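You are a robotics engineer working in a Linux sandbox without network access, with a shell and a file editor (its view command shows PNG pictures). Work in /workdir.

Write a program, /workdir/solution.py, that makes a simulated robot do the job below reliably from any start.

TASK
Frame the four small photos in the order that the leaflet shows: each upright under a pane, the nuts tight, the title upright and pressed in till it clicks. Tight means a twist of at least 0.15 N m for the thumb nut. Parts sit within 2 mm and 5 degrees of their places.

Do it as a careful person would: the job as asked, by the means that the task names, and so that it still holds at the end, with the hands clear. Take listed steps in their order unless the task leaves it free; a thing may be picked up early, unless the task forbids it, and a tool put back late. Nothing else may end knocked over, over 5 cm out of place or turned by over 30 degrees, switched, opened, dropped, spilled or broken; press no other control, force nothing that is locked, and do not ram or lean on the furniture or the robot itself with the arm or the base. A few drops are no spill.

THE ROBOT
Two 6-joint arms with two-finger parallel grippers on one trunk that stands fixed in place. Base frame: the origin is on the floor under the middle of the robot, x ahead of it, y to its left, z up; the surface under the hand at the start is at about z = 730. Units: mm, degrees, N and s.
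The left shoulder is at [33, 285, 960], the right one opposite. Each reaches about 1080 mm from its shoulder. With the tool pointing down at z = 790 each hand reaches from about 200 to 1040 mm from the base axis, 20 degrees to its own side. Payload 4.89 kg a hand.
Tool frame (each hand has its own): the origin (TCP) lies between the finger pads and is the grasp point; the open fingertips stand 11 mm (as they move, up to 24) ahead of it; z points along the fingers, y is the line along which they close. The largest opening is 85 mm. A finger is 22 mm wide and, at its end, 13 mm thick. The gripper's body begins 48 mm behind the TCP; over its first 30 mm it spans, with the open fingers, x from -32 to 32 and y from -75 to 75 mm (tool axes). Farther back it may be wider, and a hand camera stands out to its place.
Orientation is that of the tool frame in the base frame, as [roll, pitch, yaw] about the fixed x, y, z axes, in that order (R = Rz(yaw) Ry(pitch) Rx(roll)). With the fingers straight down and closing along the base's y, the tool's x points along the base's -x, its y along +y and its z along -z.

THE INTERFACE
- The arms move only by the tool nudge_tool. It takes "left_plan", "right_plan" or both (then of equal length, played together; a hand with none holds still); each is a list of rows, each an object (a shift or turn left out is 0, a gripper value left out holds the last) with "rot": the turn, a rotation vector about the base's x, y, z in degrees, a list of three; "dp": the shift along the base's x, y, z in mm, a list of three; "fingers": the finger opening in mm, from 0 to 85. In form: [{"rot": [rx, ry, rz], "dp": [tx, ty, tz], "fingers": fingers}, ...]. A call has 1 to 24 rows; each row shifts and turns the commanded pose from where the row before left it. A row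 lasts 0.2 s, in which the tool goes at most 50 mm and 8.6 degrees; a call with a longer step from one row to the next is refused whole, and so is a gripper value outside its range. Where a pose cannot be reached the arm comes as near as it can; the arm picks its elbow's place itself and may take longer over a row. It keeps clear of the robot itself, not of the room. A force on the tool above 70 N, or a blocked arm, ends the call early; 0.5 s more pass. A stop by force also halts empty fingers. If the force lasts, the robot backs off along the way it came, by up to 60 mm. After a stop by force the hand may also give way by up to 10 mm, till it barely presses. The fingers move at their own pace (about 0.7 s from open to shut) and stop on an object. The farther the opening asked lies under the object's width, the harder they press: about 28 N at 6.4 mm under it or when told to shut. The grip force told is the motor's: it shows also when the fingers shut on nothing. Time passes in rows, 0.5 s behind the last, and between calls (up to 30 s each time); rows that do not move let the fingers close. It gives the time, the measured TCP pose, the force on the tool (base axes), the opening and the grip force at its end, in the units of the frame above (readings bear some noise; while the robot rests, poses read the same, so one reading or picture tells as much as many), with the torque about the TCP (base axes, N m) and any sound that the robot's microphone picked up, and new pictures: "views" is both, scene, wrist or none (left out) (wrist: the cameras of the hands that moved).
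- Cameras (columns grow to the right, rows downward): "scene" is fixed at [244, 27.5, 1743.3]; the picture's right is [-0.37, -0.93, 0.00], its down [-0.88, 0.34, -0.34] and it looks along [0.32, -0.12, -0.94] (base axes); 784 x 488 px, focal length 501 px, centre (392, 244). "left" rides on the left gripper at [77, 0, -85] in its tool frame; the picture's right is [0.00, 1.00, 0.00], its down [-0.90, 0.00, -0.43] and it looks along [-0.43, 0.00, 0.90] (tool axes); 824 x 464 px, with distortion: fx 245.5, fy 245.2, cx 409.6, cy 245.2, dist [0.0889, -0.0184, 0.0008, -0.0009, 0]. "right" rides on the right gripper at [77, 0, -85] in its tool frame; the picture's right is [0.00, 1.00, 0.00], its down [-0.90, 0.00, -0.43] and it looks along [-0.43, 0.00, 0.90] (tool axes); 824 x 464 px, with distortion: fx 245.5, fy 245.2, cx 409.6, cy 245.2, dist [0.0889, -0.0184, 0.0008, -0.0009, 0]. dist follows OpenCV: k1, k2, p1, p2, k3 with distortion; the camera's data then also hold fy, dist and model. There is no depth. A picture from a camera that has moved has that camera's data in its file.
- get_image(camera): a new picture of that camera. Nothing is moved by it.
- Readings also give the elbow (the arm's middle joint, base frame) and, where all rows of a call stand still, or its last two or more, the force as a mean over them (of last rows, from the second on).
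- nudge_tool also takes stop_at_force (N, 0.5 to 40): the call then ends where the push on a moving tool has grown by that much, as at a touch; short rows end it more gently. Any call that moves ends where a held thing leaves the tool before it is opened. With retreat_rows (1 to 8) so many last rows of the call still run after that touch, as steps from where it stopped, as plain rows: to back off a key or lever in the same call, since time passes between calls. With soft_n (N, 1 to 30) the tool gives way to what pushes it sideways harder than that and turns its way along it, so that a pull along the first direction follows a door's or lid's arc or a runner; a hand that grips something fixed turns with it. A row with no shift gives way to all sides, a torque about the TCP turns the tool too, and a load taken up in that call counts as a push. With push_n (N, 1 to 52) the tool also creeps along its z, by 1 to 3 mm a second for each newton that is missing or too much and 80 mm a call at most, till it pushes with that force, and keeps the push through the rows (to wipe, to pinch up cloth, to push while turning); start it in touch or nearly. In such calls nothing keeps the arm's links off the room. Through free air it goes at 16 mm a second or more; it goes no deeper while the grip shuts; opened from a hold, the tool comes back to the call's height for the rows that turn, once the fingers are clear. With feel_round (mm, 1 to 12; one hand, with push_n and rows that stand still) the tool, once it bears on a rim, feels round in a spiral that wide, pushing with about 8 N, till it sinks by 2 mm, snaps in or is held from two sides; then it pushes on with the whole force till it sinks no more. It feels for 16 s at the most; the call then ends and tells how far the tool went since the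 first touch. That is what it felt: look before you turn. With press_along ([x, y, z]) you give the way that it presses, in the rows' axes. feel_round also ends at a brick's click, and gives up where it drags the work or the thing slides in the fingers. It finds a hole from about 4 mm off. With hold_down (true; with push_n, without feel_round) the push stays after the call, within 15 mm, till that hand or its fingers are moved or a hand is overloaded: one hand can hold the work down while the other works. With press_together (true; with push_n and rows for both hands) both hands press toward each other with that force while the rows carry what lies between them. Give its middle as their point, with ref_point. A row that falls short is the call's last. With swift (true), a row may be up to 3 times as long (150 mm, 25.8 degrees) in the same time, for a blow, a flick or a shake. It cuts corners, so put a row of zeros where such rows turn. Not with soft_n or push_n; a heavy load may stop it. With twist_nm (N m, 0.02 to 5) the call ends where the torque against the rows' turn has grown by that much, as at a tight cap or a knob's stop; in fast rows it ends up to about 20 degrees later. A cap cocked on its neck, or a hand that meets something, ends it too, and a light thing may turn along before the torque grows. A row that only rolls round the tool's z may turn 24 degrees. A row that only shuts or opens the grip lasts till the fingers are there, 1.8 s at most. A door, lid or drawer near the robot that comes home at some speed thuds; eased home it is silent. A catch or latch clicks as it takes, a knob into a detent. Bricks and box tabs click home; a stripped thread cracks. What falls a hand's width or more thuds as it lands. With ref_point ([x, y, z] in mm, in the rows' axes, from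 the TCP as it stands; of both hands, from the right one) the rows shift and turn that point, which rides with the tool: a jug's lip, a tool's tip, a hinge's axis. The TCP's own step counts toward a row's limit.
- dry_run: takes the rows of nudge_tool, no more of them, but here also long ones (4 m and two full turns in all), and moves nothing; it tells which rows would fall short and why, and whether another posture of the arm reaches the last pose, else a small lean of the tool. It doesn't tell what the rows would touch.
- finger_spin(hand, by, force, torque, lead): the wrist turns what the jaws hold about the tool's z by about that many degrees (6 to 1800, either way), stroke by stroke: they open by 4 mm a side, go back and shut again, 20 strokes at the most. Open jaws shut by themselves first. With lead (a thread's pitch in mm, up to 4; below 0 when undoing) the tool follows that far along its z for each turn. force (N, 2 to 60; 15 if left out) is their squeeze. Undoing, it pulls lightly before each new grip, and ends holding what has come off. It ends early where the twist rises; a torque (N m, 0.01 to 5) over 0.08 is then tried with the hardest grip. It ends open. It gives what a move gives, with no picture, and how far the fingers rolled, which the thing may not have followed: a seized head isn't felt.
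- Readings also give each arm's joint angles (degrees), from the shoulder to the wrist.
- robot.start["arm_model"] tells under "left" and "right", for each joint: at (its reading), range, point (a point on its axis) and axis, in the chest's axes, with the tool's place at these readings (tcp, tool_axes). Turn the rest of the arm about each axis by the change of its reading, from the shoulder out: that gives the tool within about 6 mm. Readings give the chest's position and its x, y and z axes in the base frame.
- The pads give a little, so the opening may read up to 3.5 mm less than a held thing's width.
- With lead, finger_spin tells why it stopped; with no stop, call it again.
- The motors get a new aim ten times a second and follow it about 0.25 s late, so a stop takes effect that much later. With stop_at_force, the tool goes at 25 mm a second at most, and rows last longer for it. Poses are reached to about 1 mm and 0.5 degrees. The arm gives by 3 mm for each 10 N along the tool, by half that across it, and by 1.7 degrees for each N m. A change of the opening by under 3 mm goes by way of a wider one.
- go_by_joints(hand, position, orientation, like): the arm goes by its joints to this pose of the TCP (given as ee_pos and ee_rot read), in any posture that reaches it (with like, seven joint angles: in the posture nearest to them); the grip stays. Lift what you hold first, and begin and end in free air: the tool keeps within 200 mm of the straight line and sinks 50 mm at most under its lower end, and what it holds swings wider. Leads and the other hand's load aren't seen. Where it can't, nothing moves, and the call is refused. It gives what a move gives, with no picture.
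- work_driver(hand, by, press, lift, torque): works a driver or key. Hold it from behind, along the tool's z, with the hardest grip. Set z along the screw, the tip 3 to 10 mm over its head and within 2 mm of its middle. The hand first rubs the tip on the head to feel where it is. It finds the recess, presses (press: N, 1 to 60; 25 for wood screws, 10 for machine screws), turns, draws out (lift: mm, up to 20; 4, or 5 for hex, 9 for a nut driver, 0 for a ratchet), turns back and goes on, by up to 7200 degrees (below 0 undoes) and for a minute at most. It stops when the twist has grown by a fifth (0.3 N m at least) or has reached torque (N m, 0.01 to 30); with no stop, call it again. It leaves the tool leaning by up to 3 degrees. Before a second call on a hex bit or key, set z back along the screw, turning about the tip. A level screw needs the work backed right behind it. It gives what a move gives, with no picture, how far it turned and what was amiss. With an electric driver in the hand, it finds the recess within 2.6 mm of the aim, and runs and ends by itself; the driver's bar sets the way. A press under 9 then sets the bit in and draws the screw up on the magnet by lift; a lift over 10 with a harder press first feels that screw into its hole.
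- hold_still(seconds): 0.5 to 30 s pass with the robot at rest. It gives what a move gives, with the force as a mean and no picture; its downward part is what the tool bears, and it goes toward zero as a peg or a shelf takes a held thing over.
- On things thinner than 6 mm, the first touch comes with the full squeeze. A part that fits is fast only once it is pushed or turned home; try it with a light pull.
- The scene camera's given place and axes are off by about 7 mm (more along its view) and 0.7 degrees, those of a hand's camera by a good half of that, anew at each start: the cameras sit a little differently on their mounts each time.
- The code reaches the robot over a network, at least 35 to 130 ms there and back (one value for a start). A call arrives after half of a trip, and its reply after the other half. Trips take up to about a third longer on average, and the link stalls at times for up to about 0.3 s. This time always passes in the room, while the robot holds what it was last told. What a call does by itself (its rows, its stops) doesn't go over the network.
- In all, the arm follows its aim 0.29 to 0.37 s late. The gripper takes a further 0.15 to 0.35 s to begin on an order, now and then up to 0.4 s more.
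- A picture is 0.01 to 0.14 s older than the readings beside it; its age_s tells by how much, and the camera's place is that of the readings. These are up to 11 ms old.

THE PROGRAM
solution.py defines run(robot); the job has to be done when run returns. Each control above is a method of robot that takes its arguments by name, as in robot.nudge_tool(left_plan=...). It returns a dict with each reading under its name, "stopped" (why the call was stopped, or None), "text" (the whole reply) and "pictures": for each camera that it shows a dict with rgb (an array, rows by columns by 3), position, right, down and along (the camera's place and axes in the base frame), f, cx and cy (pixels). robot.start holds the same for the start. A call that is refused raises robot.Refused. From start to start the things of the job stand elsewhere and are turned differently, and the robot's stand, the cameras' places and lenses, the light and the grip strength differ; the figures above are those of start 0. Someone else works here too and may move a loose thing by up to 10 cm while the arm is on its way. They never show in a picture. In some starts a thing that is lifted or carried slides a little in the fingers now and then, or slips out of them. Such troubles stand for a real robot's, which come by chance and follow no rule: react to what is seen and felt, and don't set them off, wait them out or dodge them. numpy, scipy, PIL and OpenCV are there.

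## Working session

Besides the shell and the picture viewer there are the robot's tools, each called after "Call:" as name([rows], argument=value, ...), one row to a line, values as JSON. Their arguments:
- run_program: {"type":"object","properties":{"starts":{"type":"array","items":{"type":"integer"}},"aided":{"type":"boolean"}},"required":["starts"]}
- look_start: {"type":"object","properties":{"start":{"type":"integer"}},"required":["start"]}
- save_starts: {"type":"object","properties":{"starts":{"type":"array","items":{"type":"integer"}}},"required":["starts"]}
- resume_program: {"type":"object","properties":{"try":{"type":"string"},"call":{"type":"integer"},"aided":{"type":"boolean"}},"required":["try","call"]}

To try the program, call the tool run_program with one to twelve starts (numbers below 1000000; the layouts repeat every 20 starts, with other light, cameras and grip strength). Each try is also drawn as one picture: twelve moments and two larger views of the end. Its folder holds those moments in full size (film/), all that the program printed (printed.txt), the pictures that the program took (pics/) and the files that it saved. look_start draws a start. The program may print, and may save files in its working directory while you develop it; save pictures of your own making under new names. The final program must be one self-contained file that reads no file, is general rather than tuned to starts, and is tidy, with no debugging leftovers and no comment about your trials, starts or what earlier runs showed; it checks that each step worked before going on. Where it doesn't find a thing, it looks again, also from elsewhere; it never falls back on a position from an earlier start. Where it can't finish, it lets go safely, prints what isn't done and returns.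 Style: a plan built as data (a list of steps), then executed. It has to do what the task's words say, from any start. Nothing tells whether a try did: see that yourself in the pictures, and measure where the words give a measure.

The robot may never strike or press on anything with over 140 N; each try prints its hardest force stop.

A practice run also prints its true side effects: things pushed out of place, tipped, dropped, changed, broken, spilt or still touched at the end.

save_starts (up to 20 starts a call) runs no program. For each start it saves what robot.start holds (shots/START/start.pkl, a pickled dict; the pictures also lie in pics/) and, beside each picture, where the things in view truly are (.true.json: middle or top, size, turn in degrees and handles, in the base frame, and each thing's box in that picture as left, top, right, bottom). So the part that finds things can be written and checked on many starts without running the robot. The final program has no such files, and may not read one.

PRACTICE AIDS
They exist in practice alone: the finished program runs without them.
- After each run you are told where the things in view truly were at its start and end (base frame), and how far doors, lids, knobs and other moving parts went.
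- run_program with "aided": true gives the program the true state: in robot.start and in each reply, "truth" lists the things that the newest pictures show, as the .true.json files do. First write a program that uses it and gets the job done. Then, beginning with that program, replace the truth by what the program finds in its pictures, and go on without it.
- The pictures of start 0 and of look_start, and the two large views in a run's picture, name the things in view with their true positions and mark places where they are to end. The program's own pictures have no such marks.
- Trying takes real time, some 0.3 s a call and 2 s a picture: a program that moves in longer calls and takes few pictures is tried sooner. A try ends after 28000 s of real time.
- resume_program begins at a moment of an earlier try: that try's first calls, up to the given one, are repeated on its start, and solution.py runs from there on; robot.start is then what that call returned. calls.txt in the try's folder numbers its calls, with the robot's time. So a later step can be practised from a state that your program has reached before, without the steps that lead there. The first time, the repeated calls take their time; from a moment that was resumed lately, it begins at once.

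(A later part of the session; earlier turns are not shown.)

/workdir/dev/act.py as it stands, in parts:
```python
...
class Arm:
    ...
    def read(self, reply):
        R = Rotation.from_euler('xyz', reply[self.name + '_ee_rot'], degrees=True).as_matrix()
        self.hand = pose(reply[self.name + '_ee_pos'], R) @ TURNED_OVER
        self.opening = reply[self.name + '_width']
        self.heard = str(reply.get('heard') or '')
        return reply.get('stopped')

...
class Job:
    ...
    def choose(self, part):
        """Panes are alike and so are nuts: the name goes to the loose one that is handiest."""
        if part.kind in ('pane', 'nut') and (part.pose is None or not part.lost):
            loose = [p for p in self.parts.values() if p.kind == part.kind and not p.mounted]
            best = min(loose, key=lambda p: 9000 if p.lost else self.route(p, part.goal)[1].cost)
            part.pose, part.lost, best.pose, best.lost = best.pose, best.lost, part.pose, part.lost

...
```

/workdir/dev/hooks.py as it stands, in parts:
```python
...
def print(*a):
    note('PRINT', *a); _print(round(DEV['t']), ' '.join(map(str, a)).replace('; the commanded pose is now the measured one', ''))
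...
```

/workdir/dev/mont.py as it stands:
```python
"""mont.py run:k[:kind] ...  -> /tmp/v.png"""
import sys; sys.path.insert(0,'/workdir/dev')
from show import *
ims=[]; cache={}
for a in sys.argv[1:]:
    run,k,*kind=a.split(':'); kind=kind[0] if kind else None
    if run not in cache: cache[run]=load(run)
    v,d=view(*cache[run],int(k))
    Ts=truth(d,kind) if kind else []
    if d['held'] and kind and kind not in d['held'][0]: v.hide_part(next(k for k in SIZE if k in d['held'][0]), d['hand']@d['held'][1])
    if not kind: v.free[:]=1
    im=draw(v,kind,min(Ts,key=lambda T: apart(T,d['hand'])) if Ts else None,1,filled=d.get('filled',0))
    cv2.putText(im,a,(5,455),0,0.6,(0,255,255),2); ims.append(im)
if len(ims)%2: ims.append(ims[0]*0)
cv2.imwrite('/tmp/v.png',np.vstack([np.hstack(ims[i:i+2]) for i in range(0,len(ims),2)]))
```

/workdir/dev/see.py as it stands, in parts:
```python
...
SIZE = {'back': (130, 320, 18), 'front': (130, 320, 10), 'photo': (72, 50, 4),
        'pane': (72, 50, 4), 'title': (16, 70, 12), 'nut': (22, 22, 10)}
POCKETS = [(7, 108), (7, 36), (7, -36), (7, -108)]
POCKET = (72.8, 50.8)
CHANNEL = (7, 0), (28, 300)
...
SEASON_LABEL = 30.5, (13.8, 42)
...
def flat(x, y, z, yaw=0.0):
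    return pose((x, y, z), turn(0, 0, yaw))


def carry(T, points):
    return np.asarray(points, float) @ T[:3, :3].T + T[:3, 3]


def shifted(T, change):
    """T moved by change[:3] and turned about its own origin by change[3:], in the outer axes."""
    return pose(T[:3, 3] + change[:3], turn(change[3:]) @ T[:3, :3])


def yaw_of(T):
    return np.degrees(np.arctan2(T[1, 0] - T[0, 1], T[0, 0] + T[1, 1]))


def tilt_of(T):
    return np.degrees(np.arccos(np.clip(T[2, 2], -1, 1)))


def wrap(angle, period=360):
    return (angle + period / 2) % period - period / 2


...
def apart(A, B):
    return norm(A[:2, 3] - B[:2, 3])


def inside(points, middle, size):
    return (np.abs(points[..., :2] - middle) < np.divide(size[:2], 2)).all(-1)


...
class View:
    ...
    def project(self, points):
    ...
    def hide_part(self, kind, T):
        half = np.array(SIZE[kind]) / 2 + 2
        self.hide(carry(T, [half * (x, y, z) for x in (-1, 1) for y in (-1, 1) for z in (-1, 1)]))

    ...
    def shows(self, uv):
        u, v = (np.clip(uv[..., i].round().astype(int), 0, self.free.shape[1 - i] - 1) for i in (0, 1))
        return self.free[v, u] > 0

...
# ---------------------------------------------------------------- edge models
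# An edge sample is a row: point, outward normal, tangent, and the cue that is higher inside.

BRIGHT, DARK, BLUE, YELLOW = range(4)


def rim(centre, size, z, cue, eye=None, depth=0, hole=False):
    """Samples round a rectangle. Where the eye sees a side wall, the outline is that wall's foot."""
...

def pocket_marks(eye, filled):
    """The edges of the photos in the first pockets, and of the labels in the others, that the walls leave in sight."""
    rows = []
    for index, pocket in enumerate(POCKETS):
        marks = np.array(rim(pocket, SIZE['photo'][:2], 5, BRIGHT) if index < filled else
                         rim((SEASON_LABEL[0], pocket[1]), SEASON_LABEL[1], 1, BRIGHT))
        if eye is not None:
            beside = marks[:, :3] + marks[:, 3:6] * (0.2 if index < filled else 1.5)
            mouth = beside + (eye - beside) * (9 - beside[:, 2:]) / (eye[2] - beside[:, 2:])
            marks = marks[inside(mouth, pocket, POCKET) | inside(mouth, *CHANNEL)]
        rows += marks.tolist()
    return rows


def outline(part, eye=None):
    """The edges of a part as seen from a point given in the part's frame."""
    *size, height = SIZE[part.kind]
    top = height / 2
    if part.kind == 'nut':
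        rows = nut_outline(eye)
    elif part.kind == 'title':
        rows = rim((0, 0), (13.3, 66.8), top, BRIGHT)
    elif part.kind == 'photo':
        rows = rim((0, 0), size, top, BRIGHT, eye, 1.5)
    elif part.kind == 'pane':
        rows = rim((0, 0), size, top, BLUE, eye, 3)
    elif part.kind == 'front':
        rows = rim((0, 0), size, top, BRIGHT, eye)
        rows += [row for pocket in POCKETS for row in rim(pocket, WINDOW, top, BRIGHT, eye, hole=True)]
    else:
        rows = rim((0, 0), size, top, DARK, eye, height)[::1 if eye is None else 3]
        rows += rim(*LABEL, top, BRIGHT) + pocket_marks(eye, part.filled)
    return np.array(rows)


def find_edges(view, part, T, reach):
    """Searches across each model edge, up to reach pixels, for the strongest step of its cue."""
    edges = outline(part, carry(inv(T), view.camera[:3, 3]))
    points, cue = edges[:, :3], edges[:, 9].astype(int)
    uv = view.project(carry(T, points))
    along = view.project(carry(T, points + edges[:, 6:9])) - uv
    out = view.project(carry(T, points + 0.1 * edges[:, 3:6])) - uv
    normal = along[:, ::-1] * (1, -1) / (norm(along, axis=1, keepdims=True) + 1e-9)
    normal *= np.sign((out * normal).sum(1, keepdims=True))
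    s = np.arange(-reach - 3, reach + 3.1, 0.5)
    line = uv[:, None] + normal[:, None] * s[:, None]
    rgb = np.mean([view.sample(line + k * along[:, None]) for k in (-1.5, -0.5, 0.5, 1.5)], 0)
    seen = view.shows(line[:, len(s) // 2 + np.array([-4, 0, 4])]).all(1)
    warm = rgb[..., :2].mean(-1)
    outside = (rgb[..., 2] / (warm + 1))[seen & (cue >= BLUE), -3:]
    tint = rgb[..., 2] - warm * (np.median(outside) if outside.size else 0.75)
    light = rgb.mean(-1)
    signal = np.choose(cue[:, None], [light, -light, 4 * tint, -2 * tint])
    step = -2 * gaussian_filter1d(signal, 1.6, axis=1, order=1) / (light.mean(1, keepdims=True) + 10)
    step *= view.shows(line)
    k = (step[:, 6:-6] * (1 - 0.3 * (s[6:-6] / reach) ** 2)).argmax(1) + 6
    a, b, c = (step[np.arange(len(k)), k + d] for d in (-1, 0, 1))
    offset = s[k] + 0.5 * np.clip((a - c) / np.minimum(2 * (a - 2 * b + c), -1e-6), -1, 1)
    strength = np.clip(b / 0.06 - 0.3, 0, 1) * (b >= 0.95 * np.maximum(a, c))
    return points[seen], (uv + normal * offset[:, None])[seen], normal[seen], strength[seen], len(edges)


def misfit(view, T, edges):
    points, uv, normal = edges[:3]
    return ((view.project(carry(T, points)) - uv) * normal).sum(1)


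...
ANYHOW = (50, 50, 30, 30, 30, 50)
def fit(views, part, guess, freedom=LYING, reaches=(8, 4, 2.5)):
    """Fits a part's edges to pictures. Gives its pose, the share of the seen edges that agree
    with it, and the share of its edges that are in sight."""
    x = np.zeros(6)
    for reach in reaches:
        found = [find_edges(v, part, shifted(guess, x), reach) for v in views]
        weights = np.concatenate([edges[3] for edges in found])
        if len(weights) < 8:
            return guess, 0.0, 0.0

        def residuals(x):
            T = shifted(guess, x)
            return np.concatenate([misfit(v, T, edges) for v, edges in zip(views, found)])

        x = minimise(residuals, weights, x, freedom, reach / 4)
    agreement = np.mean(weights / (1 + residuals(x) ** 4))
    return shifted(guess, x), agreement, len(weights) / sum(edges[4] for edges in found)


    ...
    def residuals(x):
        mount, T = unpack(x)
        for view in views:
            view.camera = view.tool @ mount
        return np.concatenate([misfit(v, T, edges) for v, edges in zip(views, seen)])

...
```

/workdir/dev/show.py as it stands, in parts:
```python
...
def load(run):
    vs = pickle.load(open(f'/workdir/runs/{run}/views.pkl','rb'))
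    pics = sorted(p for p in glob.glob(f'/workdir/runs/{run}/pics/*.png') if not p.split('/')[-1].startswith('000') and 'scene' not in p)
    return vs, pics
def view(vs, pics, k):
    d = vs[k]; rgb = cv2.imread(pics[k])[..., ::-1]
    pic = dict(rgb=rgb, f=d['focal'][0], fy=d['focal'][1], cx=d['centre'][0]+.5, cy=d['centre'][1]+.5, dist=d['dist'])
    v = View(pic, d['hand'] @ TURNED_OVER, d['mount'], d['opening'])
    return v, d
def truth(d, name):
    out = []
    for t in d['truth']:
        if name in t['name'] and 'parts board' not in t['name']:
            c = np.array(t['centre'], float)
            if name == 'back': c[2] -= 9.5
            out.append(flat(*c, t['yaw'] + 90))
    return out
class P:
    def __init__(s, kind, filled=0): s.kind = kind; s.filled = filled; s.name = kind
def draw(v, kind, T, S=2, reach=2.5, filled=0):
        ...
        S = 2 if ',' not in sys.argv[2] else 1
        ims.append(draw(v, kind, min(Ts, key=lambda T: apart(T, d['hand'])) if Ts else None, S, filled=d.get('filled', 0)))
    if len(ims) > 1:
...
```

```bash
cd /workdir; python dev/mont.py 011_start5:49 011_start5:51 011_start5:52:back 011_start5:59; grep -v '      \. ' runs/011_start5/notes.txt | awk '$1>=560 && $1<=760' | grep 'search\|  inspect\|took\|PRINT\|set down' | cut -c1-130;  grep -v '      \. ' runs/011_start7/notes.txt | awk '$1>=200 && $1<=260' | grep 'search\|  inspect\|took\|PRINT\|set down' | cut -c1-130
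```

```text
 560.6   inspect back right True [868.1 -86.9 747.7] y-171.7 t0.0
 563.3   search pane 3 [ 845.8 -126.3  754.7] y8.2 t0.0 err [-20.2  -2.3  -0.3] yaw 0.2 truetilt 0
 571.0   inspect pane 3 right True [ 846.  -126.5  754. ] y7.7 t5.1
 583.3   took pane 3 right held [-24.5   0.  -16.2] y0.0 t8.8 direct False cost 151.62
 590.8   set down [687.  -71.6 760.7] y0.0 t0.0
 594.5   inspect pane 3 right False [688.  -71.4 760.7] y0.2 t0.0
 596.7   search pane 3 [ 846.  -124.3  754.4] y8.3 t0.0 err [-30.   69.7  -0.6] yaw 0.3 truetilt 0
 604.3   inspect pane 3 right True [ 847.2 -125.8  750.4] y7.7 t9.1
 624.0   took pane 3 right held [-23.5   0.  -15.1] y0.0 t11.9 direct False cost 176.76
 631.2   set down [687.  -71.6 760.7] y0.0 t0.0
 634.7   inspect pane 3 right False [686.2 -71.5 760.7] y-0.0 t0.0
 636.9   search pane 3 [762.5 -54.9 757.5] y8.1 t0.0 err [ 0.5  1.1 -2.5] yaw 0.1 truetilt 3
 644.4   inspect pane 3 right True [762.5 -55.7 759.8] y8.5 t4.5
 661.5   took pane 3 right held [ -0.    0.  -18.3] y0.0 t0.0 direct True cost 2.26
 671.1   set down [687.  -71.6 760.7] y0.0 t0.0
 673.4   search back [867.9 -87.1 748.5] y-171.7 t0.0 err [-0.1 -0.1  1. ] yaw 0.3 truetilt 0
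 679.7   inspect back right False [867.9 -87.1 748.5] y-171.7 t0.0
 682.0   search back [867.9 -87.2 748.4] y-171.7 t0.0 err [-0.1 -0.2  0.9] yaw 0.3 truetilt 0
 688.5   inspect back right True [868.4 -86.9 747.7] y-171.7 t0.0
 693.1   inspect pane 3 right True [684.2 -71.3 769.1] y0.1 t0.0
 704.0   took pane 3 right held [  1.2   0.  -18.6] y0.0 t0.1 direct True cost 1.07
 708.1 PRINT pane 3: stopped in row 6 (right hand): the held thing left the tool; the commanded pose is now the measured one
 711.8   search back [868.  -87.1 748.5] y-171.7 t0.0 err [ 0.  -0.1  1. ] yaw 0.3 truetilt 0
 718.0   inspect back right False [868.  -87.1 748.5] y-171.7 t0.0
 747.6   search back [858.2 -15.6 746.2] y-172.1 t0.0 err [-9.8 71.4 -1.3] yaw -0.1 truetilt 0
 200.9   took fall photo left held [ -0.6   0.  -16.1] y0.0 t0.1 direct True cost 100.21
 203.7 PRINT fall photo: stopped in row 8 (left hand): the held thing left the tool; the commanded pose is now the measured one
 211.3   search fall photo [584.4  98.  762.5] y-2.0 t0.0 err [-0.6  0.   1.5] yaw 0.0 truetilt 0
 221.0   inspect fall photo left True [584.3  97.9 760.7] y-2.1 t0.0
 232.4   took fall photo left held [  0.3   0.  -15.1] y-180.0 t0.1 direct True cost 18.09
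```

View /tmp/v.png

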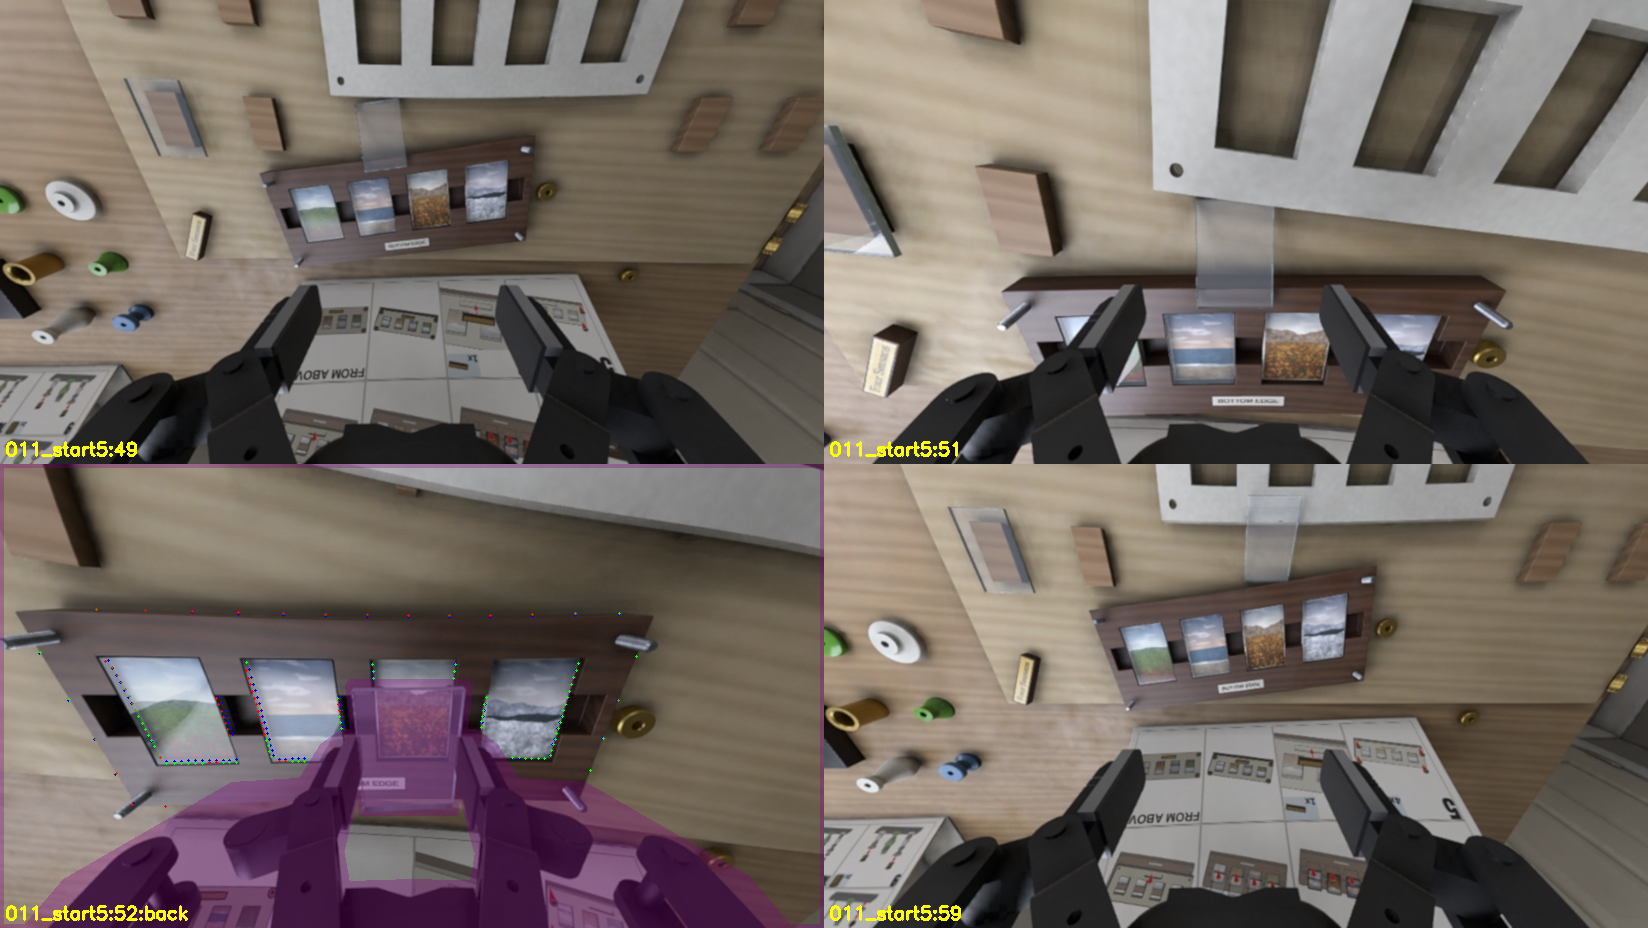

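```bash
cd /workdir/dev; python - <<'EOF'
s = open('see.py').read()
old = s[s.index("def pocket_marks"):s.index("def outline(part")]
new = '''def pocket_marks(eye, layers):
    """The edges that each pocket shows: of its label, of its photo, or, with a pane in it, of its mouth."""
    rows = []
    for pocket, count in zip(POCKETS, layers):
        label = rim((SEASON_LABEL[0], pocket[1]), SEASON_LABEL[1], 1, BRIGHT)
        marks = np.array(rim(pocket, SIZE['photo'][:2], 1 + 4 * count, BRIGHT) if count else label)
        if eye is not None and count < 2:
            beside = marks[:, :3] + marks[:, 3:6] * (0.2 if count else 1.5)
            mouth = beside + (eye - beside) * (9 - beside[:, 2:]) / (eye[2] - beside[:, 2:])
            hidden = ~inside(mouth, pocket, POCKET)
            marks[hidden, 2] = 9
            marks = marks[~hidden | (count > 0)]
        rows += marks[~inside(marks, CHANNEL[0], np.add(CHANNEL[1], 8))].tolist()
    return rows


'''
s = s.replace(old, new).replace("pocket_marks(eye, part.filled)", "pocket_marks(eye, part.layers)")
open('see.py','w').write(s)
s = open('show.py').read()
s = s.replace("s.filled = filled;", "s.layers = filled or [0]*4;")
s = s.replace("filled=d.get('filled', 0)", "filled=layers(d)")
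s = s.replace("class P:", '''def layers(d):
    B = truth(d, 'back')
    if not B: return [0]*4
    cards = truth(d, 'photo') + truth(d, 'pane')
    return [sum(apart(B[0] @ flat(*p, 0), C) < 4 and C[2,3] < 757 for C in cards) for p in POCKETS]
def tilts(d, name): return [t['tilt'] for t in d['truth'] if name in t['name'] and 'parts board' not in t['name']]
def prep(vs, pics, k, but=None):
    v, d = view(vs, pics, k)
    if d['held'] and (but is None or but not in d['held'][0]): v.hide_part(next(k for k in SIZE if k in d['held'][0]), d['hand'] @ d['held'][1])
    return v, d
class P:''')
open('show.py','w').write(s)
s = open('mont.py').read().replace("filled=d.get('filled',0)", "filled=layers(d)"); open('mont.py','w').write(s)
EOF
cat > e1.py <<'EOF'
"""back fits in all looks near the back"""
import sys; sys.path.insert(0,'/workdir/dev')
from show import *
from collections import defaultdict
np.set_printoptions(precision=2, suppress=True)
res=defaultdict(list)
for run in sys.argv[1:]:
    vs,pics=load(run); n=0; seen=set()
    for k,d in enumerate(vs):
        B=truth(d,'back'); F=truth(d,'front')
        if k<13 or not B or (F and apart(F[0],B[0])<100): continue
        T=B[0]; T[2,3]=747.8; l=carry(inv(T),d['hand'][:3,3])
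        if abs(l[0])>30 or abs(l[1])>115 or l[2]>150 or abs(wrap(yaw_of(d['hand'])-yaw_of(T),180))>15: continue
        L=layers(d); key=(tuple(L),round(l[1]/20),round(l[2]/20))
        if key in seen or (d['held'] and 'front' in d['held'][0]): continue
        seen.add(key); v,d=prep(vs,pics,k)
        G,a,s=fit([v],P('back',L),shifted(T,np.array([1,-1,0,0,0,.3])))
        res[(sum(L)>4, 'held' if d['held'] else 'high' if l[2]>90 else 'low')].append((a,*(G-T)[:2,3],wrap(yaw_of(G)-yaw_of(T))))
        if a<0.6 or apart(G,T)>1.5: print(run,k,L,l.round(),round(a,2),(G-T)[:2,3])
for key,r in sorted(res.items()):
    r=np.array(r); print(key,len(r),'agree',np.percentile(r[:,0],[0,10,50]),'mean',r[:,1:].mean(0),'sd',r[:,1:].std(0))
EOF
R=$(cd ../runs; ls -d 011*); python e1.py $R
```

```text
011_start18 44 [np.int64(1), np.int64(1), np.int64(1), np.int64(1)] [  9. 106.  62.] 0.59 [-0.05  0.49]
011_start18 52 [np.int64(2), np.int64(2), np.int64(1), np.int64(1)] [  9. -35.  61.] 0.55 [ 0.83 -0.56]
011_start3 33 [np.int64(1), np.int64(1), np.int64(1), np.int64(1)] [  5. 107.  61.] 0.53 [-0.08  0.96]
011_start3 37 [np.int64(2), np.int64(1), np.int64(1), np.int64(1)] [ 8. 35. 63.] 0.53 [-0.14 -0.25]
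011_start3 45 [np.int64(2), np.int64(2), np.int64(2), np.int64(1)] [   3. -108.   60.] 0.58 [ 0.24 -1.23]
011_start5 37 [np.int64(1), np.int64(1), np.int64(1), np.int64(0)] [   8. -108.   63.] 0.6 [-0.2   0.75]
011_start7 45 [np.int64(2), np.int64(2), np.int64(1), np.int64(1)] [  8. -35.  61.] 0.54 [-0.48  0.14]
(np.False_, 'held') 38 agree [0.53 0.63 0.69] mean [ 0.13 -0.06  0.14] sd [0.4  0.55 0.31]
(np.False_, 'high') 51 agree [0.65 0.73 0.8 ] mean [0.12 0.08 0.16] sd [0.38 0.32 0.24]
(np.False_, 'low') 10 agree [0.61 0.61 0.69] mean [-0.11 -0.21  0.07] sd [0.33 0.33 0.27]
(np.True_, 'held') 13 agree [0.53 0.54 0.66] mean [ 0.12 -0.41 -0.14] sd [0.4  0.54 0.4 ]
(np.True_, 'high') 20 agree [0.66 0.67 0.73] mean [ 0.15 -0.09  0.01] sd [0.24 0.34 0.33]
(np.True_, 'low') 13 agree [0.61 0.64 0.73] mean [-0.06 -0.19  0.11] sd [0.41 0.44 0.34]
```

```bash
cd /workdir/dev; cat > /tmp/r.py <<'EOF'
import sys; sys.path.insert(0,'/workdir/dev')
from show import *
ims=[]
for run,k in (('011_start3',33),('011_start18',52)):
    vs,pics=load(run); v,d=prep(vs,pics,k); T=truth(d,'back')[0]; T[2,3]=747.8
    G=fit([v],P('back',layers(d)),T)[0]
    im=draw(v,'back',G,2,filled=layers(d)); ims.append(im[220:720])
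cv2.imwrite('/tmp/v.png',np.vstack(ims))
EOF
python /tmp/r.py
```

```text
(no output)
```

View /tmp/v.png

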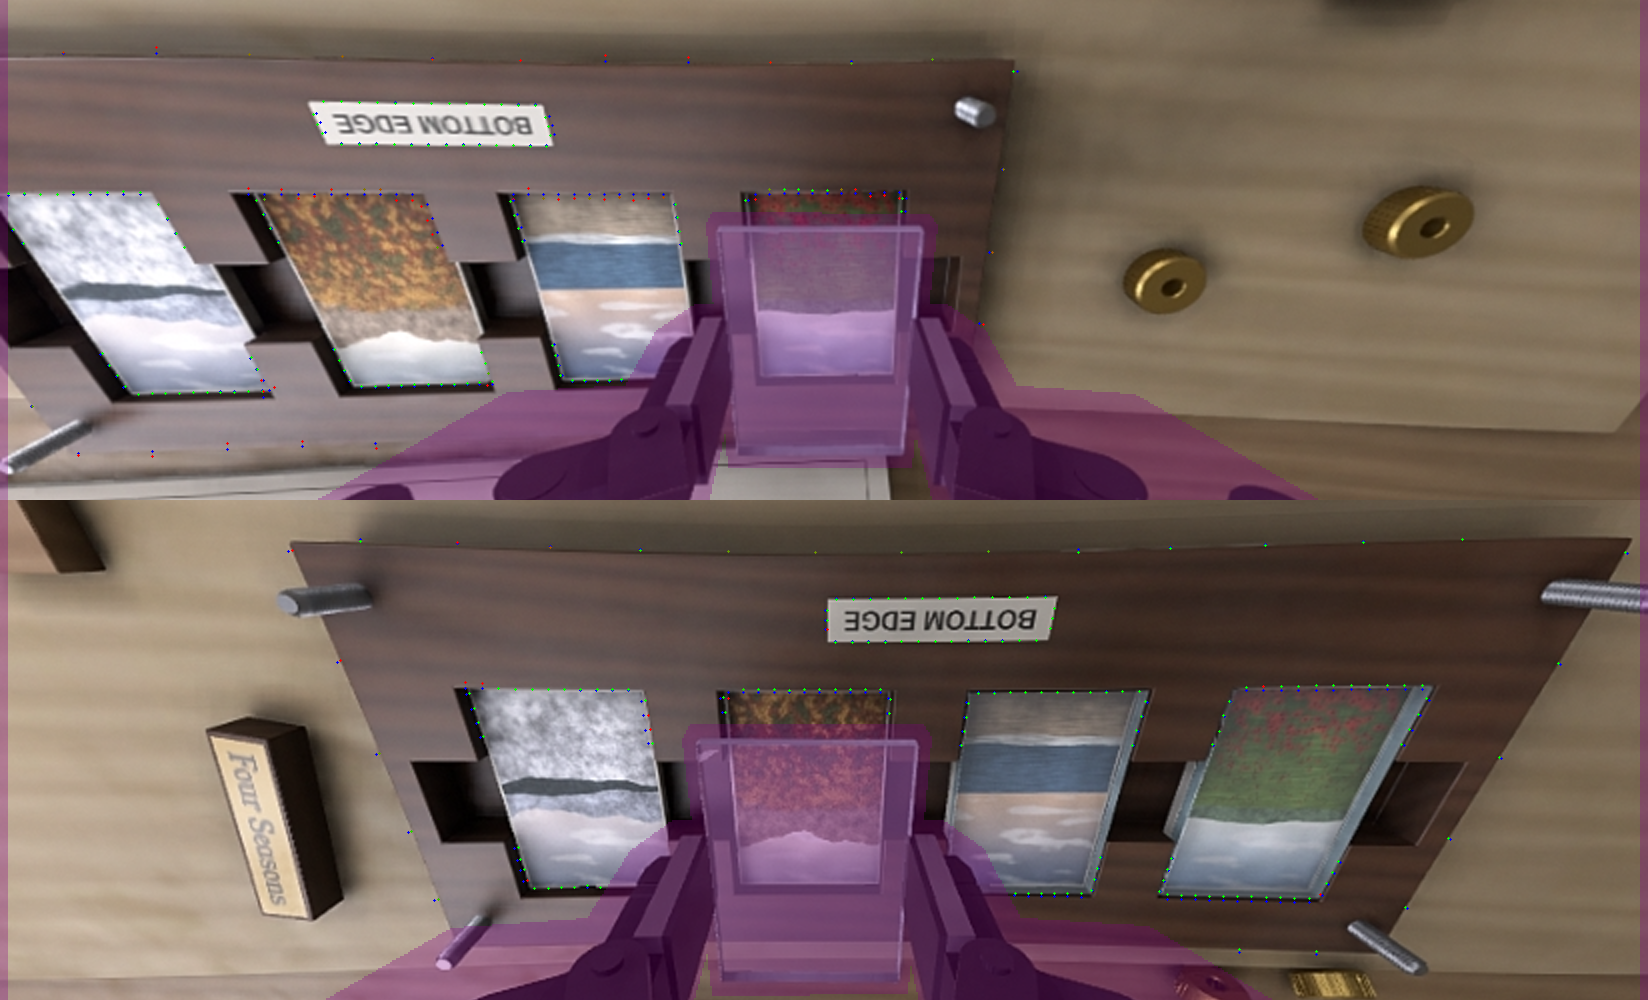

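```bash
cd /workdir/dev; python - <<'EOF'
s = open('see.py').read()
s = s.replace("BRIGHT, DARK, BLUE, YELLOW = range(4)", "BRIGHT, DARK, BLUE, YELLOW, BROWN = range(5)\nMIX = [1, 2, 3]")
s = s.replace("signal = np.choose(cue[:, None], [light, -light, 4 * tint, -2 * tint])", """red = rgb[..., 0] - rgb[..., 1] * (rgb[:, -3:, 0].sum(1) / (rgb[:, -3:, 1].sum(1) + 1))[:, None]
    blue = rgb[..., 2] - rgb[..., 1] * (rgb[:, -3:, 2].sum(1) / (rgb[:, -3:, 1].sum(1) + 1))[:, None]
    signal = np.choose(cue[:, None], [light, -light, 4 * tint, -2 * tint, -MIX[0] * light + MIX[1] * blue + MIX[2] * red])""")
s = s.replace("rows = rim((0, 0), size, top, DARK, eye, height)[::1 if eye is None else 3]", "rows = rim((0, 0), size, top, BROWN, eye, height)[::1 if eye is None else 2]")
s = s.replace("rows += marks[~inside(marks, CHANNEL[0], np.add(CHANNEL[1], 8))].tolist()", "rows += marks[marks[:, 0] > CHANNEL[0][0] + CHANNEL[1][0] / 2 + 2].tolist()")
open('see.py','w').write(s)
EOF
cat > /tmp/cache.py <<'EOF'
import sys; sys.path.insert(0,'/workdir/dev')
from show import *
import see
np.set_printoptions(precision=2, suppress=True)
items=[]
for run in sorted(p.split('/')[-1] for p in glob.glob('/workdir/runs/011*')):
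    vs,pics=load(run); seen=set()
    for k,d in enumerate(vs):
        B=truth(d,'back'); F=truth(d,'front')
        if k<13 or not B or (F and apart(F[0],B[0])<100): continue
        T=B[0]; T[2,3]=747.8; l=carry(inv(T),d['hand'][:3,3])
        if abs(l[0])>30 or abs(l[1])>115 or l[2]>150 or abs(wrap(yaw_of(d['hand'])-yaw_of(T),180))>15: continue
        L=layers(d); key=(tuple(L),round(l[1]/20),round(l[2]/20))
        if key in seen or (d['held'] and 'front' in d['held'][0]): continue
        seen.add(key); v,d=prep(vs,pics,k); items.append((v,L,T,bool(d['held'])))
for mix in ([1,0,0],[1,2,3],[0,2,3],[0.5,3,3],[0.5,2,6],[0.3,4,6],[1,4,6]):
    see.MIX[:]=mix; r=[]
    for v,L,T,h in items:
        G,a,s=fit([v],P('back',L),shifted(T,np.array([1,-1,0,0,0,.3])))
        b=fit([v],P('back',L),shifted(T,np.array([18,-25,0,0,0,4])))[1]
        r.append((a,b,*(G-T)[:2,3],wrap(yaw_of(G)-yaw_of(T))))
    r=np.array(r); print(mix,len(r),'agree',np.percentile(r[:,0],[0,10,50]),'false',np.percentile(r[:,1],[50,90,100]),'mean',r[:,2:].mean(0),'sd',r[:,2:].std(0))
EOF
python /tmp/cache.py
```

```text
[1, 0, 0] 145 agree [0.58 0.63 0.76] false [0.1  0.14 0.19] mean [ 0.14 -0.06  0.11] sd [0.42 0.5  0.3 ]
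[1, 2, 3] 145 agree [0.62 0.72 0.85] false [0.11 0.15 0.17] mean [ 0.16 -0.06  0.09] sd [0.41 0.48 0.29]
[0, 2, 3] 145 agree [0.55 0.67 0.82] false [0.1  0.13 0.16] mean [ 0.19 -0.1   0.12] sd [0.43 0.48 0.3 ]
[0.5, 3, 3] 145 agree [0.61 0.71 0.86] false [0.1  0.14 0.18] mean [ 0.18 -0.07  0.1 ] sd [0.42 0.48 0.3 ]
[0.5, 2, 6] 145 agree [0.61 0.7  0.85] false [0.12 0.15 0.18] mean [ 0.18 -0.08  0.09] sd [0.42 0.47 0.3 ]
[0.3, 4, 6] 145 agree [0.61 0.7  0.85] false [0.12 0.15 0.19] mean [ 0.18 -0.08  0.11] sd [0.42 0.48 0.3 ]
[1, 4, 6] 145 agree [0.61 0.72 0.86] false [0.12 0.16 0.2 ] mean [ 0.17 -0.06  0.1 ] sd [0.42 0.47 0.29]
```

```bash
cd /workdir/dev; python - <<'EOF'
s = open('see.py').read()
s = s.replace("""# An edge sample is a row: point, outward normal, tangent, and the cue that is higher inside.

BRIGHT, DARK, BLUE, YELLOW, BROWN = range(5)
MIX = [1, 2, 3]""", """# An edge sample is a row: point, outward normal, tangent, and the cue that is higher inside.
# A cue is a mix of lightness, blue and red.

BRIGHT, DARK, BLUE, YELLOW, BROWN = range(5)
CUES = np.array([(1, 0, 0), (-1, 0, 0), (0, 4, 0), (0, -2, 0), (-1, 2, 3)], float)""")
old = s[s.index("    warm = rgb[..., :2].mean(-1)\n    outside"):s.index("    step = -2 * gaussian_filter1d")]
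s = s.replace(old, """    outside = rgb[:, -4:].mean(1, keepdims=True) + 1
    light, warm = rgb.mean(-1), rgb[..., :2].mean(-1)
    blue = rgb[..., 2] - warm * outside[..., 2] / outside[..., :2].mean(-1)
    red = rgb[..., 0] - rgb[..., 1] * outside[..., 0] / outside[..., 1]
    signal = (np.stack([light, blue, red], -1) * CUES[cue][:, None]).sum(-1)
""")
s = s.replace("return points[seen], (uv + normal * offset[:, None])[seen], normal[seen], strength[seen], len(edges)",
 "return Edges(points[seen], (uv + normal * offset[:, None])[seen], normal[seen], strength[seen], edges[seen, 3:5], len(edges))")
s = s.replace("def find_edges(", "Edges = namedtuple('Edges', 'points uv across strength facing count')\n\n\ndef find_edges(")
s = s.replace("""    points, uv, normal = edges[:3]
    return ((view.project(carry(T, points)) - uv) * normal).sum(1)""", """    return ((view.project(carry(T, edges.points)) - edges.uv) * edges.across).sum(1)""")
s = s.replace("edges[3] for edges", "edges.strength for edges").replace("edges[4] for edges", "edges.count for edges")
s = s.replace("""    agreement = np.mean(weights / (1 + residuals(x) ** 4))
    return shifted(guess, x), agreement, len""", """    agreeing = weights / (1 + residuals(x) ** 4)
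    agreement = agreeing.mean()
    if part.kind in ('photo', 'pane'):
        side = np.concatenate([edges.facing for edges in found]) @ (1, 2)
        agreement = (agreement + min(agreeing[side == s].mean() for s in set(side))) / 2
    return shifted(guess, x), agreement, len""")
open('see.py','w').write(s)
EOF
cat > e2.py <<'EOF'
import sys; sys.path.insert(0,'/workdir/dev')
from show import *
import see
from collections import defaultdict
np.set_printoptions(precision=2, suppress=True)
def pairs(kind):
    out=[]
    for run in sorted(p.split('/')[-1] for p in glob.glob('/workdir/runs/01[1-9]*')):
        vs,pics=load(run); seen=set()
        for k,d in enumerate(vs):
            if k<14 or d['held'] or vs[k-1]['held'] or not (1<d['t']-vs[k-1]['t']<2.2): continue
            for T,tl in zip(truth(d,kind),tilts(d,kind)):
                if apart(T,d['hand'])<14 and abs(d['hand'][2,3]-T[2,3]-55)<12:
                    key=tuple((T[:3,3]/6).round())
                    if key in seen: continue
                    seen.add(key); out.append((run,k,[view(vs,pics,k-1)[0],view(vs,pics,k)[0]],T,tl,d))
    return out
if __name__=='__main__':
  for kind in sys.argv[1:]:
    items=pairs(kind)
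    for mix in {'pane':([0,4,0],[0,4,-2],[0,6,-3],[-0.3,5,-2],[0.3,5,-2]),'photo':([1,0,0],[1,2,0],[1,3,-1],[0.5,3,0])}[kind]:
        see.CUES[BLUE if kind=='pane' else BRIGHT]=mix; res=defaultdict(list)
        for run,k,V,T,tl,d in items:
            G,a,s=fit(V,P(kind),shifted(T,np.array([2,-1,2,0,0,1.])),ANYHOW,(12,7,4,2.5))
            key='tilted' if tl>2 else int(T[2,3])
            res[key].append((a,apart(G,T),G[2,3]-T[2,3],abs(tilt_of(G)-tl)))
        print(kind,mix)
        for key,r in res.items():
            r=np.array(r); print('  ',key,len(r),'agree',np.percentile(r[:,0],[0,20,50]),'xy',np.percentile(r[:,1],[50,100]),'z',np.percentile(r[:,2],[0,50,100]),'tilt',np.percentile(r[:,3],[50,100]))
    see.CUES[BRIGHT]=[1,0,0]
EOF
python e2.py pane photo
```

```text
pane [0, 4, 0]
   751 17 agree [0.64 0.81 0.91] xy [0.46 1.12] z [-0.99 -0.34  0.92] tilt [1.09 6.58]
   761 6 agree [0.73 0.77 0.83] xy [0.59 0.85] z [-0.34 -0.11  0.31] tilt [0.92 1.43]
   tilted 2 agree [0.42 0.42 0.42] xy [0.4  0.47] z [-0.71 -0.37 -0.02] tilt [0.53 0.7 ]
   769 1 agree [0.55 0.55 0.55] xy [0.5 0.5] z [-0.04 -0.04 -0.04] tilt [0.79 0.79]
pane [0, 4, -2]
   751 17 agree [0.63 0.81 0.91] xy [0.39 1.09] z [-0.88 -0.22  0.95] tilt [1.07 7.28]
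   761 6 agree [0.89 0.89 0.93] xy [0.61 0.79] z [-0.28 -0.06  0.4 ] tilt [0.92 1.35]
   tilted 2 agree [0.42 0.42 0.43] xy [0.46 0.59] z [-0.62 -0.3   0.01] tilt [0.47 0.52]
   769 1 agree [0.61 0.61 0.61] xy [0.5 0.5] z [-0. -0. -0.] tilt [0.8 0.8]
pane [0, 6, -3]
   751 17 agree [0.63 0.81 0.91] xy [0.39 1.09] z [-0.88 -0.22  0.95] tilt [1.07 7.28]
   761 6 agree [0.92 0.92 0.96] xy [0.61 0.79] z [-0.28 -0.06  0.42] tilt [0.92 1.35]
   tilted 2 agree [0.43 0.43 0.44] xy [0.48 0.63] z [-0.58 -0.29  0.01] tilt [0.5  0.53]
   769 1 agree [0.64 0.64 0.64] xy [0.51 0.51] z [-0. -0. -0.] tilt [0.83 0.83]
pane [-0.3, 5, -2]
   751 17 agree [0.84 0.93 0.95] xy [0.29 0.96] z [-0.66  0.04  1.06] tilt [0.89 2.97]
   761 6 agree [0.92 0.96 0.97] xy [0.6 0.8] z [-0.36 -0.09  0.24] tilt [0.86 1.36]
   tilted 2 agree [0.42 0.43 0.45] xy [0.56 0.74] z [-0.51 -0.22  0.06] tilt [0.53 0.66]
   769 1 agree [0.63 0.63 0.63] xy [0.5 0.5] z [-0.05 -0.05 -0.05] tilt [0.85 0.85]
pane [0.3, 5, -2]
   751 17 agree [0.61 0.77 0.87] xy [0.55 1.09] z [-1.57 -0.87  0.55] tilt [1.79 7.62]
   761 6 agree [0.69 0.7  0.71] xy [0.62 0.81] z [-0.16 -0.01  0.64] tilt [1.33 1.79]
   tilted 2 agree [0.43 0.43 0.44] xy [0.41 0.51] z [-0.67 -0.37 -0.06] tilt [0.48 0.73]
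   769 1 agree [0.58 0.58 0.58] xy [0.5 0.5] z [-0.06 -0.06 -0.06] tilt [1.01 1.01]
photo [1, 0, 0]
   751 35 agree [0.78 0.96 0.99] xy [0.37 1.58] z [-1.1  -0.07  0.52] tilt [0.38 1.45]
   761 4 agree [0.38 0.38 0.4 ] xy [0.45 0.81] z [-0.37  0.09  0.64] tilt [1.5  1.92]
   765 2 agree [0.59 0.65 0.73] xy [0.66 0.7 ] z [0.27 1.53 2.79] tilt [4.53 8.26]
photo [1, 2, 0]
   751 35 agree [0.81 0.97 0.99] xy [0.38 1.57] z [-1.18 -0.05  0.6 ] tilt [0.42 1.43]
   761 4 agree [0.37 0.38 0.39] xy [0.49 0.89] z [-0.23  0.06  0.83] tilt [1.84 2.22]
   765 2 agree [0.47 0.49 0.51] xy [3.45 6.19] z [ 2.96  8.28 13.59] tilt [7.89 7.92]
photo [1, 3, -1]
   751 35 agree [0.82 0.96 0.99] xy [0.39 1.58] z [-1.15 -0.06  0.65] tilt [0.45 1.43]
   761 4 agree [0.42 0.42 0.47] xy [0.73 0.99] z [-2.81 -1.74 -0.15] tilt [7.58 9.24]
   765 2 agree [0.43 0.45 0.47] xy [3.32 5.89] z [ 3.03  8.28 13.53] tilt [8.02 8.72]
photo [0.5, 3, 0]
   751 35 agree [0.83 0.96 0.99] xy [0.4  1.65] z [-1.3  -0.05  0.66] tilt [0.46 1.38]
   761 4 agree [0.38 0.41 0.46] xy [0.72 0.88] z [-3.28 -1.84 -0.25] tilt [7.72 9.95]
   765 2 agree [0.32 0.34 0.36] xy [3.31 5.69] z [ 3.06  8.4  13.74] tilt [7.61 8.2 ]
```

```bash
cd /workdir/dev; python - <<'EOF'
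s = open('see.py').read()
s = s.replace("(0, 4, 0), (0, -2, 0), (-1, 2, 3)], float)", "(-0.3, 5, -2), (0, -2, 0), (-1, 2, 3)], float)")
s = s.replace("""    agreeing = weights / (1 + residuals(x) ** 4)
    agreement = agreeing.mean()
    if part.kind in ('photo', 'pane'):
        side = np.concatenate([edges.facing for edges in found]) @ (1, 2)
        agreement = (agreement + min(agreeing[side == s].mean() for s in set(side))) / 2
""", """    agreement = np.mean(weights / (1 + residuals(x) ** 4))
""")
s = s.replace("'points uv across strength facing count'", "'points uv across strength count'").replace(" edges[seen, 3:5],", "")
s = s.replace("    step *= view.shows(line)\n", "    if part.kind == 'photo':\n        step = np.maximum(step, -REV[0] * step)\n    step *= view.shows(line)\n")
s = s.replace("Edges = namedtuple", "REV = [0.4]\nEdges = namedtuple")
open('see.py','w').write(s)
s = open('e2.py').read()
s = s.replace("([0,4,0],[0,4,-2],[0,6,-3],[-0.3,5,-2],[0.3,5,-2])", "([-0.3,5,-2],[-0.5,5,-2],[-0.3,6,-3])").replace("([1,0,0],[1,2,0],[1,3,-1],[0.5,3,0])", "(0,0.3,0.5)")
s = s.replace("see.CUES[BLUE if kind=='pane' else BRIGHT]=mix; res", "(see.CUES.__setitem__(BLUE,mix) if kind=='pane' else see.REV.__setitem__(0,mix)); res")
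open('e2.py','w').write(s)
EOF
python e2.py pane photo; cat ds.py t9.py
```

```text
pane [-0.3, 5, -2]
   751 17 agree [0.89 0.95 0.97] xy [0.29 0.96] z [-0.66  0.04  1.06] tilt [0.89 2.97]
   761 6 agree [0.95 0.97 0.98] xy [0.6 0.8] z [-0.36 -0.09  0.24] tilt [0.86 1.36]
   tilted 2 agree [0.71 0.71 0.72] xy [0.56 0.74] z [-0.51 -0.22  0.06] tilt [0.53 0.66]
   769 1 agree [0.82 0.82 0.82] xy [0.5 0.5] z [-0.05 -0.05 -0.05] tilt [0.85 0.85]
pane [-0.5, 5, -2]
   751 17 agree [0.94 0.95 0.98] xy [0.25 0.95] z [-0.57  0.15  0.91] tilt [0.82 2.73]
   761 6 agree [0.94 0.97 0.98] xy [0.59 0.79] z [-0.41 -0.1   0.17] tilt [0.78 1.38]
   tilted 2 agree [0.7  0.7  0.72] xy [0.63 0.85] z [-0.43 -0.17  0.1 ] tilt [0.58 0.84]
   769 1 agree [0.83 0.83 0.83] xy [0.49 0.49] z [-0.06 -0.06 -0.06] tilt [0.88 0.88]
pane [-0.3, 6, -3]
   751 17 agree [0.85 0.95 0.96] xy [0.3  0.96] z [-0.68  0.02  1.11] tilt [0.93 3.65]
   761 6 agree [0.95 0.97 0.98] xy [0.6  0.79] z [-0.33 -0.09  0.27] tilt [0.85 1.36]
   tilted 2 agree [0.71 0.71 0.72] xy [0.56 0.74] z [-0.5  -0.22  0.06] tilt [0.52 0.63]
   769 1 agree [0.83 0.83 0.83] xy [0.5 0.5] z [-0.03 -0.03 -0.03] tilt [0.85 0.85]
photo 0
   751 35 agree [0.88 0.98 0.99] xy [0.37 1.58] z [-1.1  -0.07  0.52] tilt [0.38 1.45]
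   761 4 agree [0.75 0.77 0.78] xy [0.45 0.81] z [-0.37  0.09  0.64] tilt [1.5  1.92]
   765 2 agree [0.66 0.71 0.77] xy [0.66 0.7 ] z [0.27 1.53 2.79] tilt [4.53 8.26]
photo 0.3
   751 35 agree [0.88 0.98 0.99] xy [0.37 1.58] z [-1.1  -0.07  0.52] tilt [0.38 1.45]
   761 4 agree [0.82 0.84 0.86] xy [0.4  0.61] z [-0.89 -0.26 -0.01] tilt [2.38 2.86]
   765 2 agree [0.66 0.71 0.78] xy [0.66 0.7 ] z [0.26 1.52 2.77] tilt [4.54 8.31]
photo 0.5
   751 35 agree [0.88 0.98 0.99] xy [0.37 1.58] z [-1.09 -0.07  0.52] tilt [0.38 1.45]
   761 4 agree [0.86 0.89 0.91] xy [0.41 0.48] z [-0.89 -0.46 -0.27] tilt [2.67 2.81]
   765 2 agree [0.66 0.7  0.77] xy [0.68 0.72] z [0.22 1.42 2.61] tilt [4.65 8.49]
import pickle, glob, os, json, cv2, numpy as np
def load(run):
    L = pickle.load(open(run + '/log.pkl', 'rb'))
    fs = [f for f in sorted(glob.glob(run + '/pics/*.png')) if not os.path.basename(f).startswith('000') and 'scene' not in f]
    assert len(fs) == len(L), (len(fs), len(L))
    for l, f in zip(L, fs):
        l['file'] = f
    return L
def rgb(l): return cv2.imread(l['file'])[..., ::-1].copy()
RUNS = sorted(glob.glob('/workdir/runs/009_start*'))
from t4 import *
def fit_nut(views,guess):
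    leans=[(0,0)]+[(40,a) for a in range(0,360,45)]+[(90,a) for a in range(0,180,30)]
    starts=[pose(guess[:3,3],turn(0,0,a)@turn(0,t,0)) for t,a in leans]
    return max((fit(views,'nut',T,(8,8,5,25,25,25),(7,4,2.5,2)) for T in starts),key=lambda r:r[1])
ims=[]
for r in ds.RUNS:
    L=ds.load(r)
    for i,l in enumerate(L):
        if 'nut' in l['tag'] and l['tag']==L[i-1]['tag'] and l['pos'][2]<L[i-1]['pos'][2]-20:
            t=near(l,l['tag']); c=np.array(t['centre'])
            vs=[view(x,M[r,l['h']]) for x in (L[i-1],l)]
            C=candidates(vs[1],'nut',(*c[:2],742),(40,40))
            g=min(C,key=lambda q:np.linalg.norm(q[0][:2,3]-c[:2]))[0]
            t0=time.time()
            T,a,s=fit_nut(vs,g)
            n=T[:3,2]*np.sign(T[2,2])
            print(r[-2:],c,t['tilt'],'|',T[:3,3]-c,round(np.degrees(np.arccos(n[2]))),round(np.degrees(np.arctan2(n[1],n[0]))),round(a,2),round(s,2),round(time.time()-t0,2))
```

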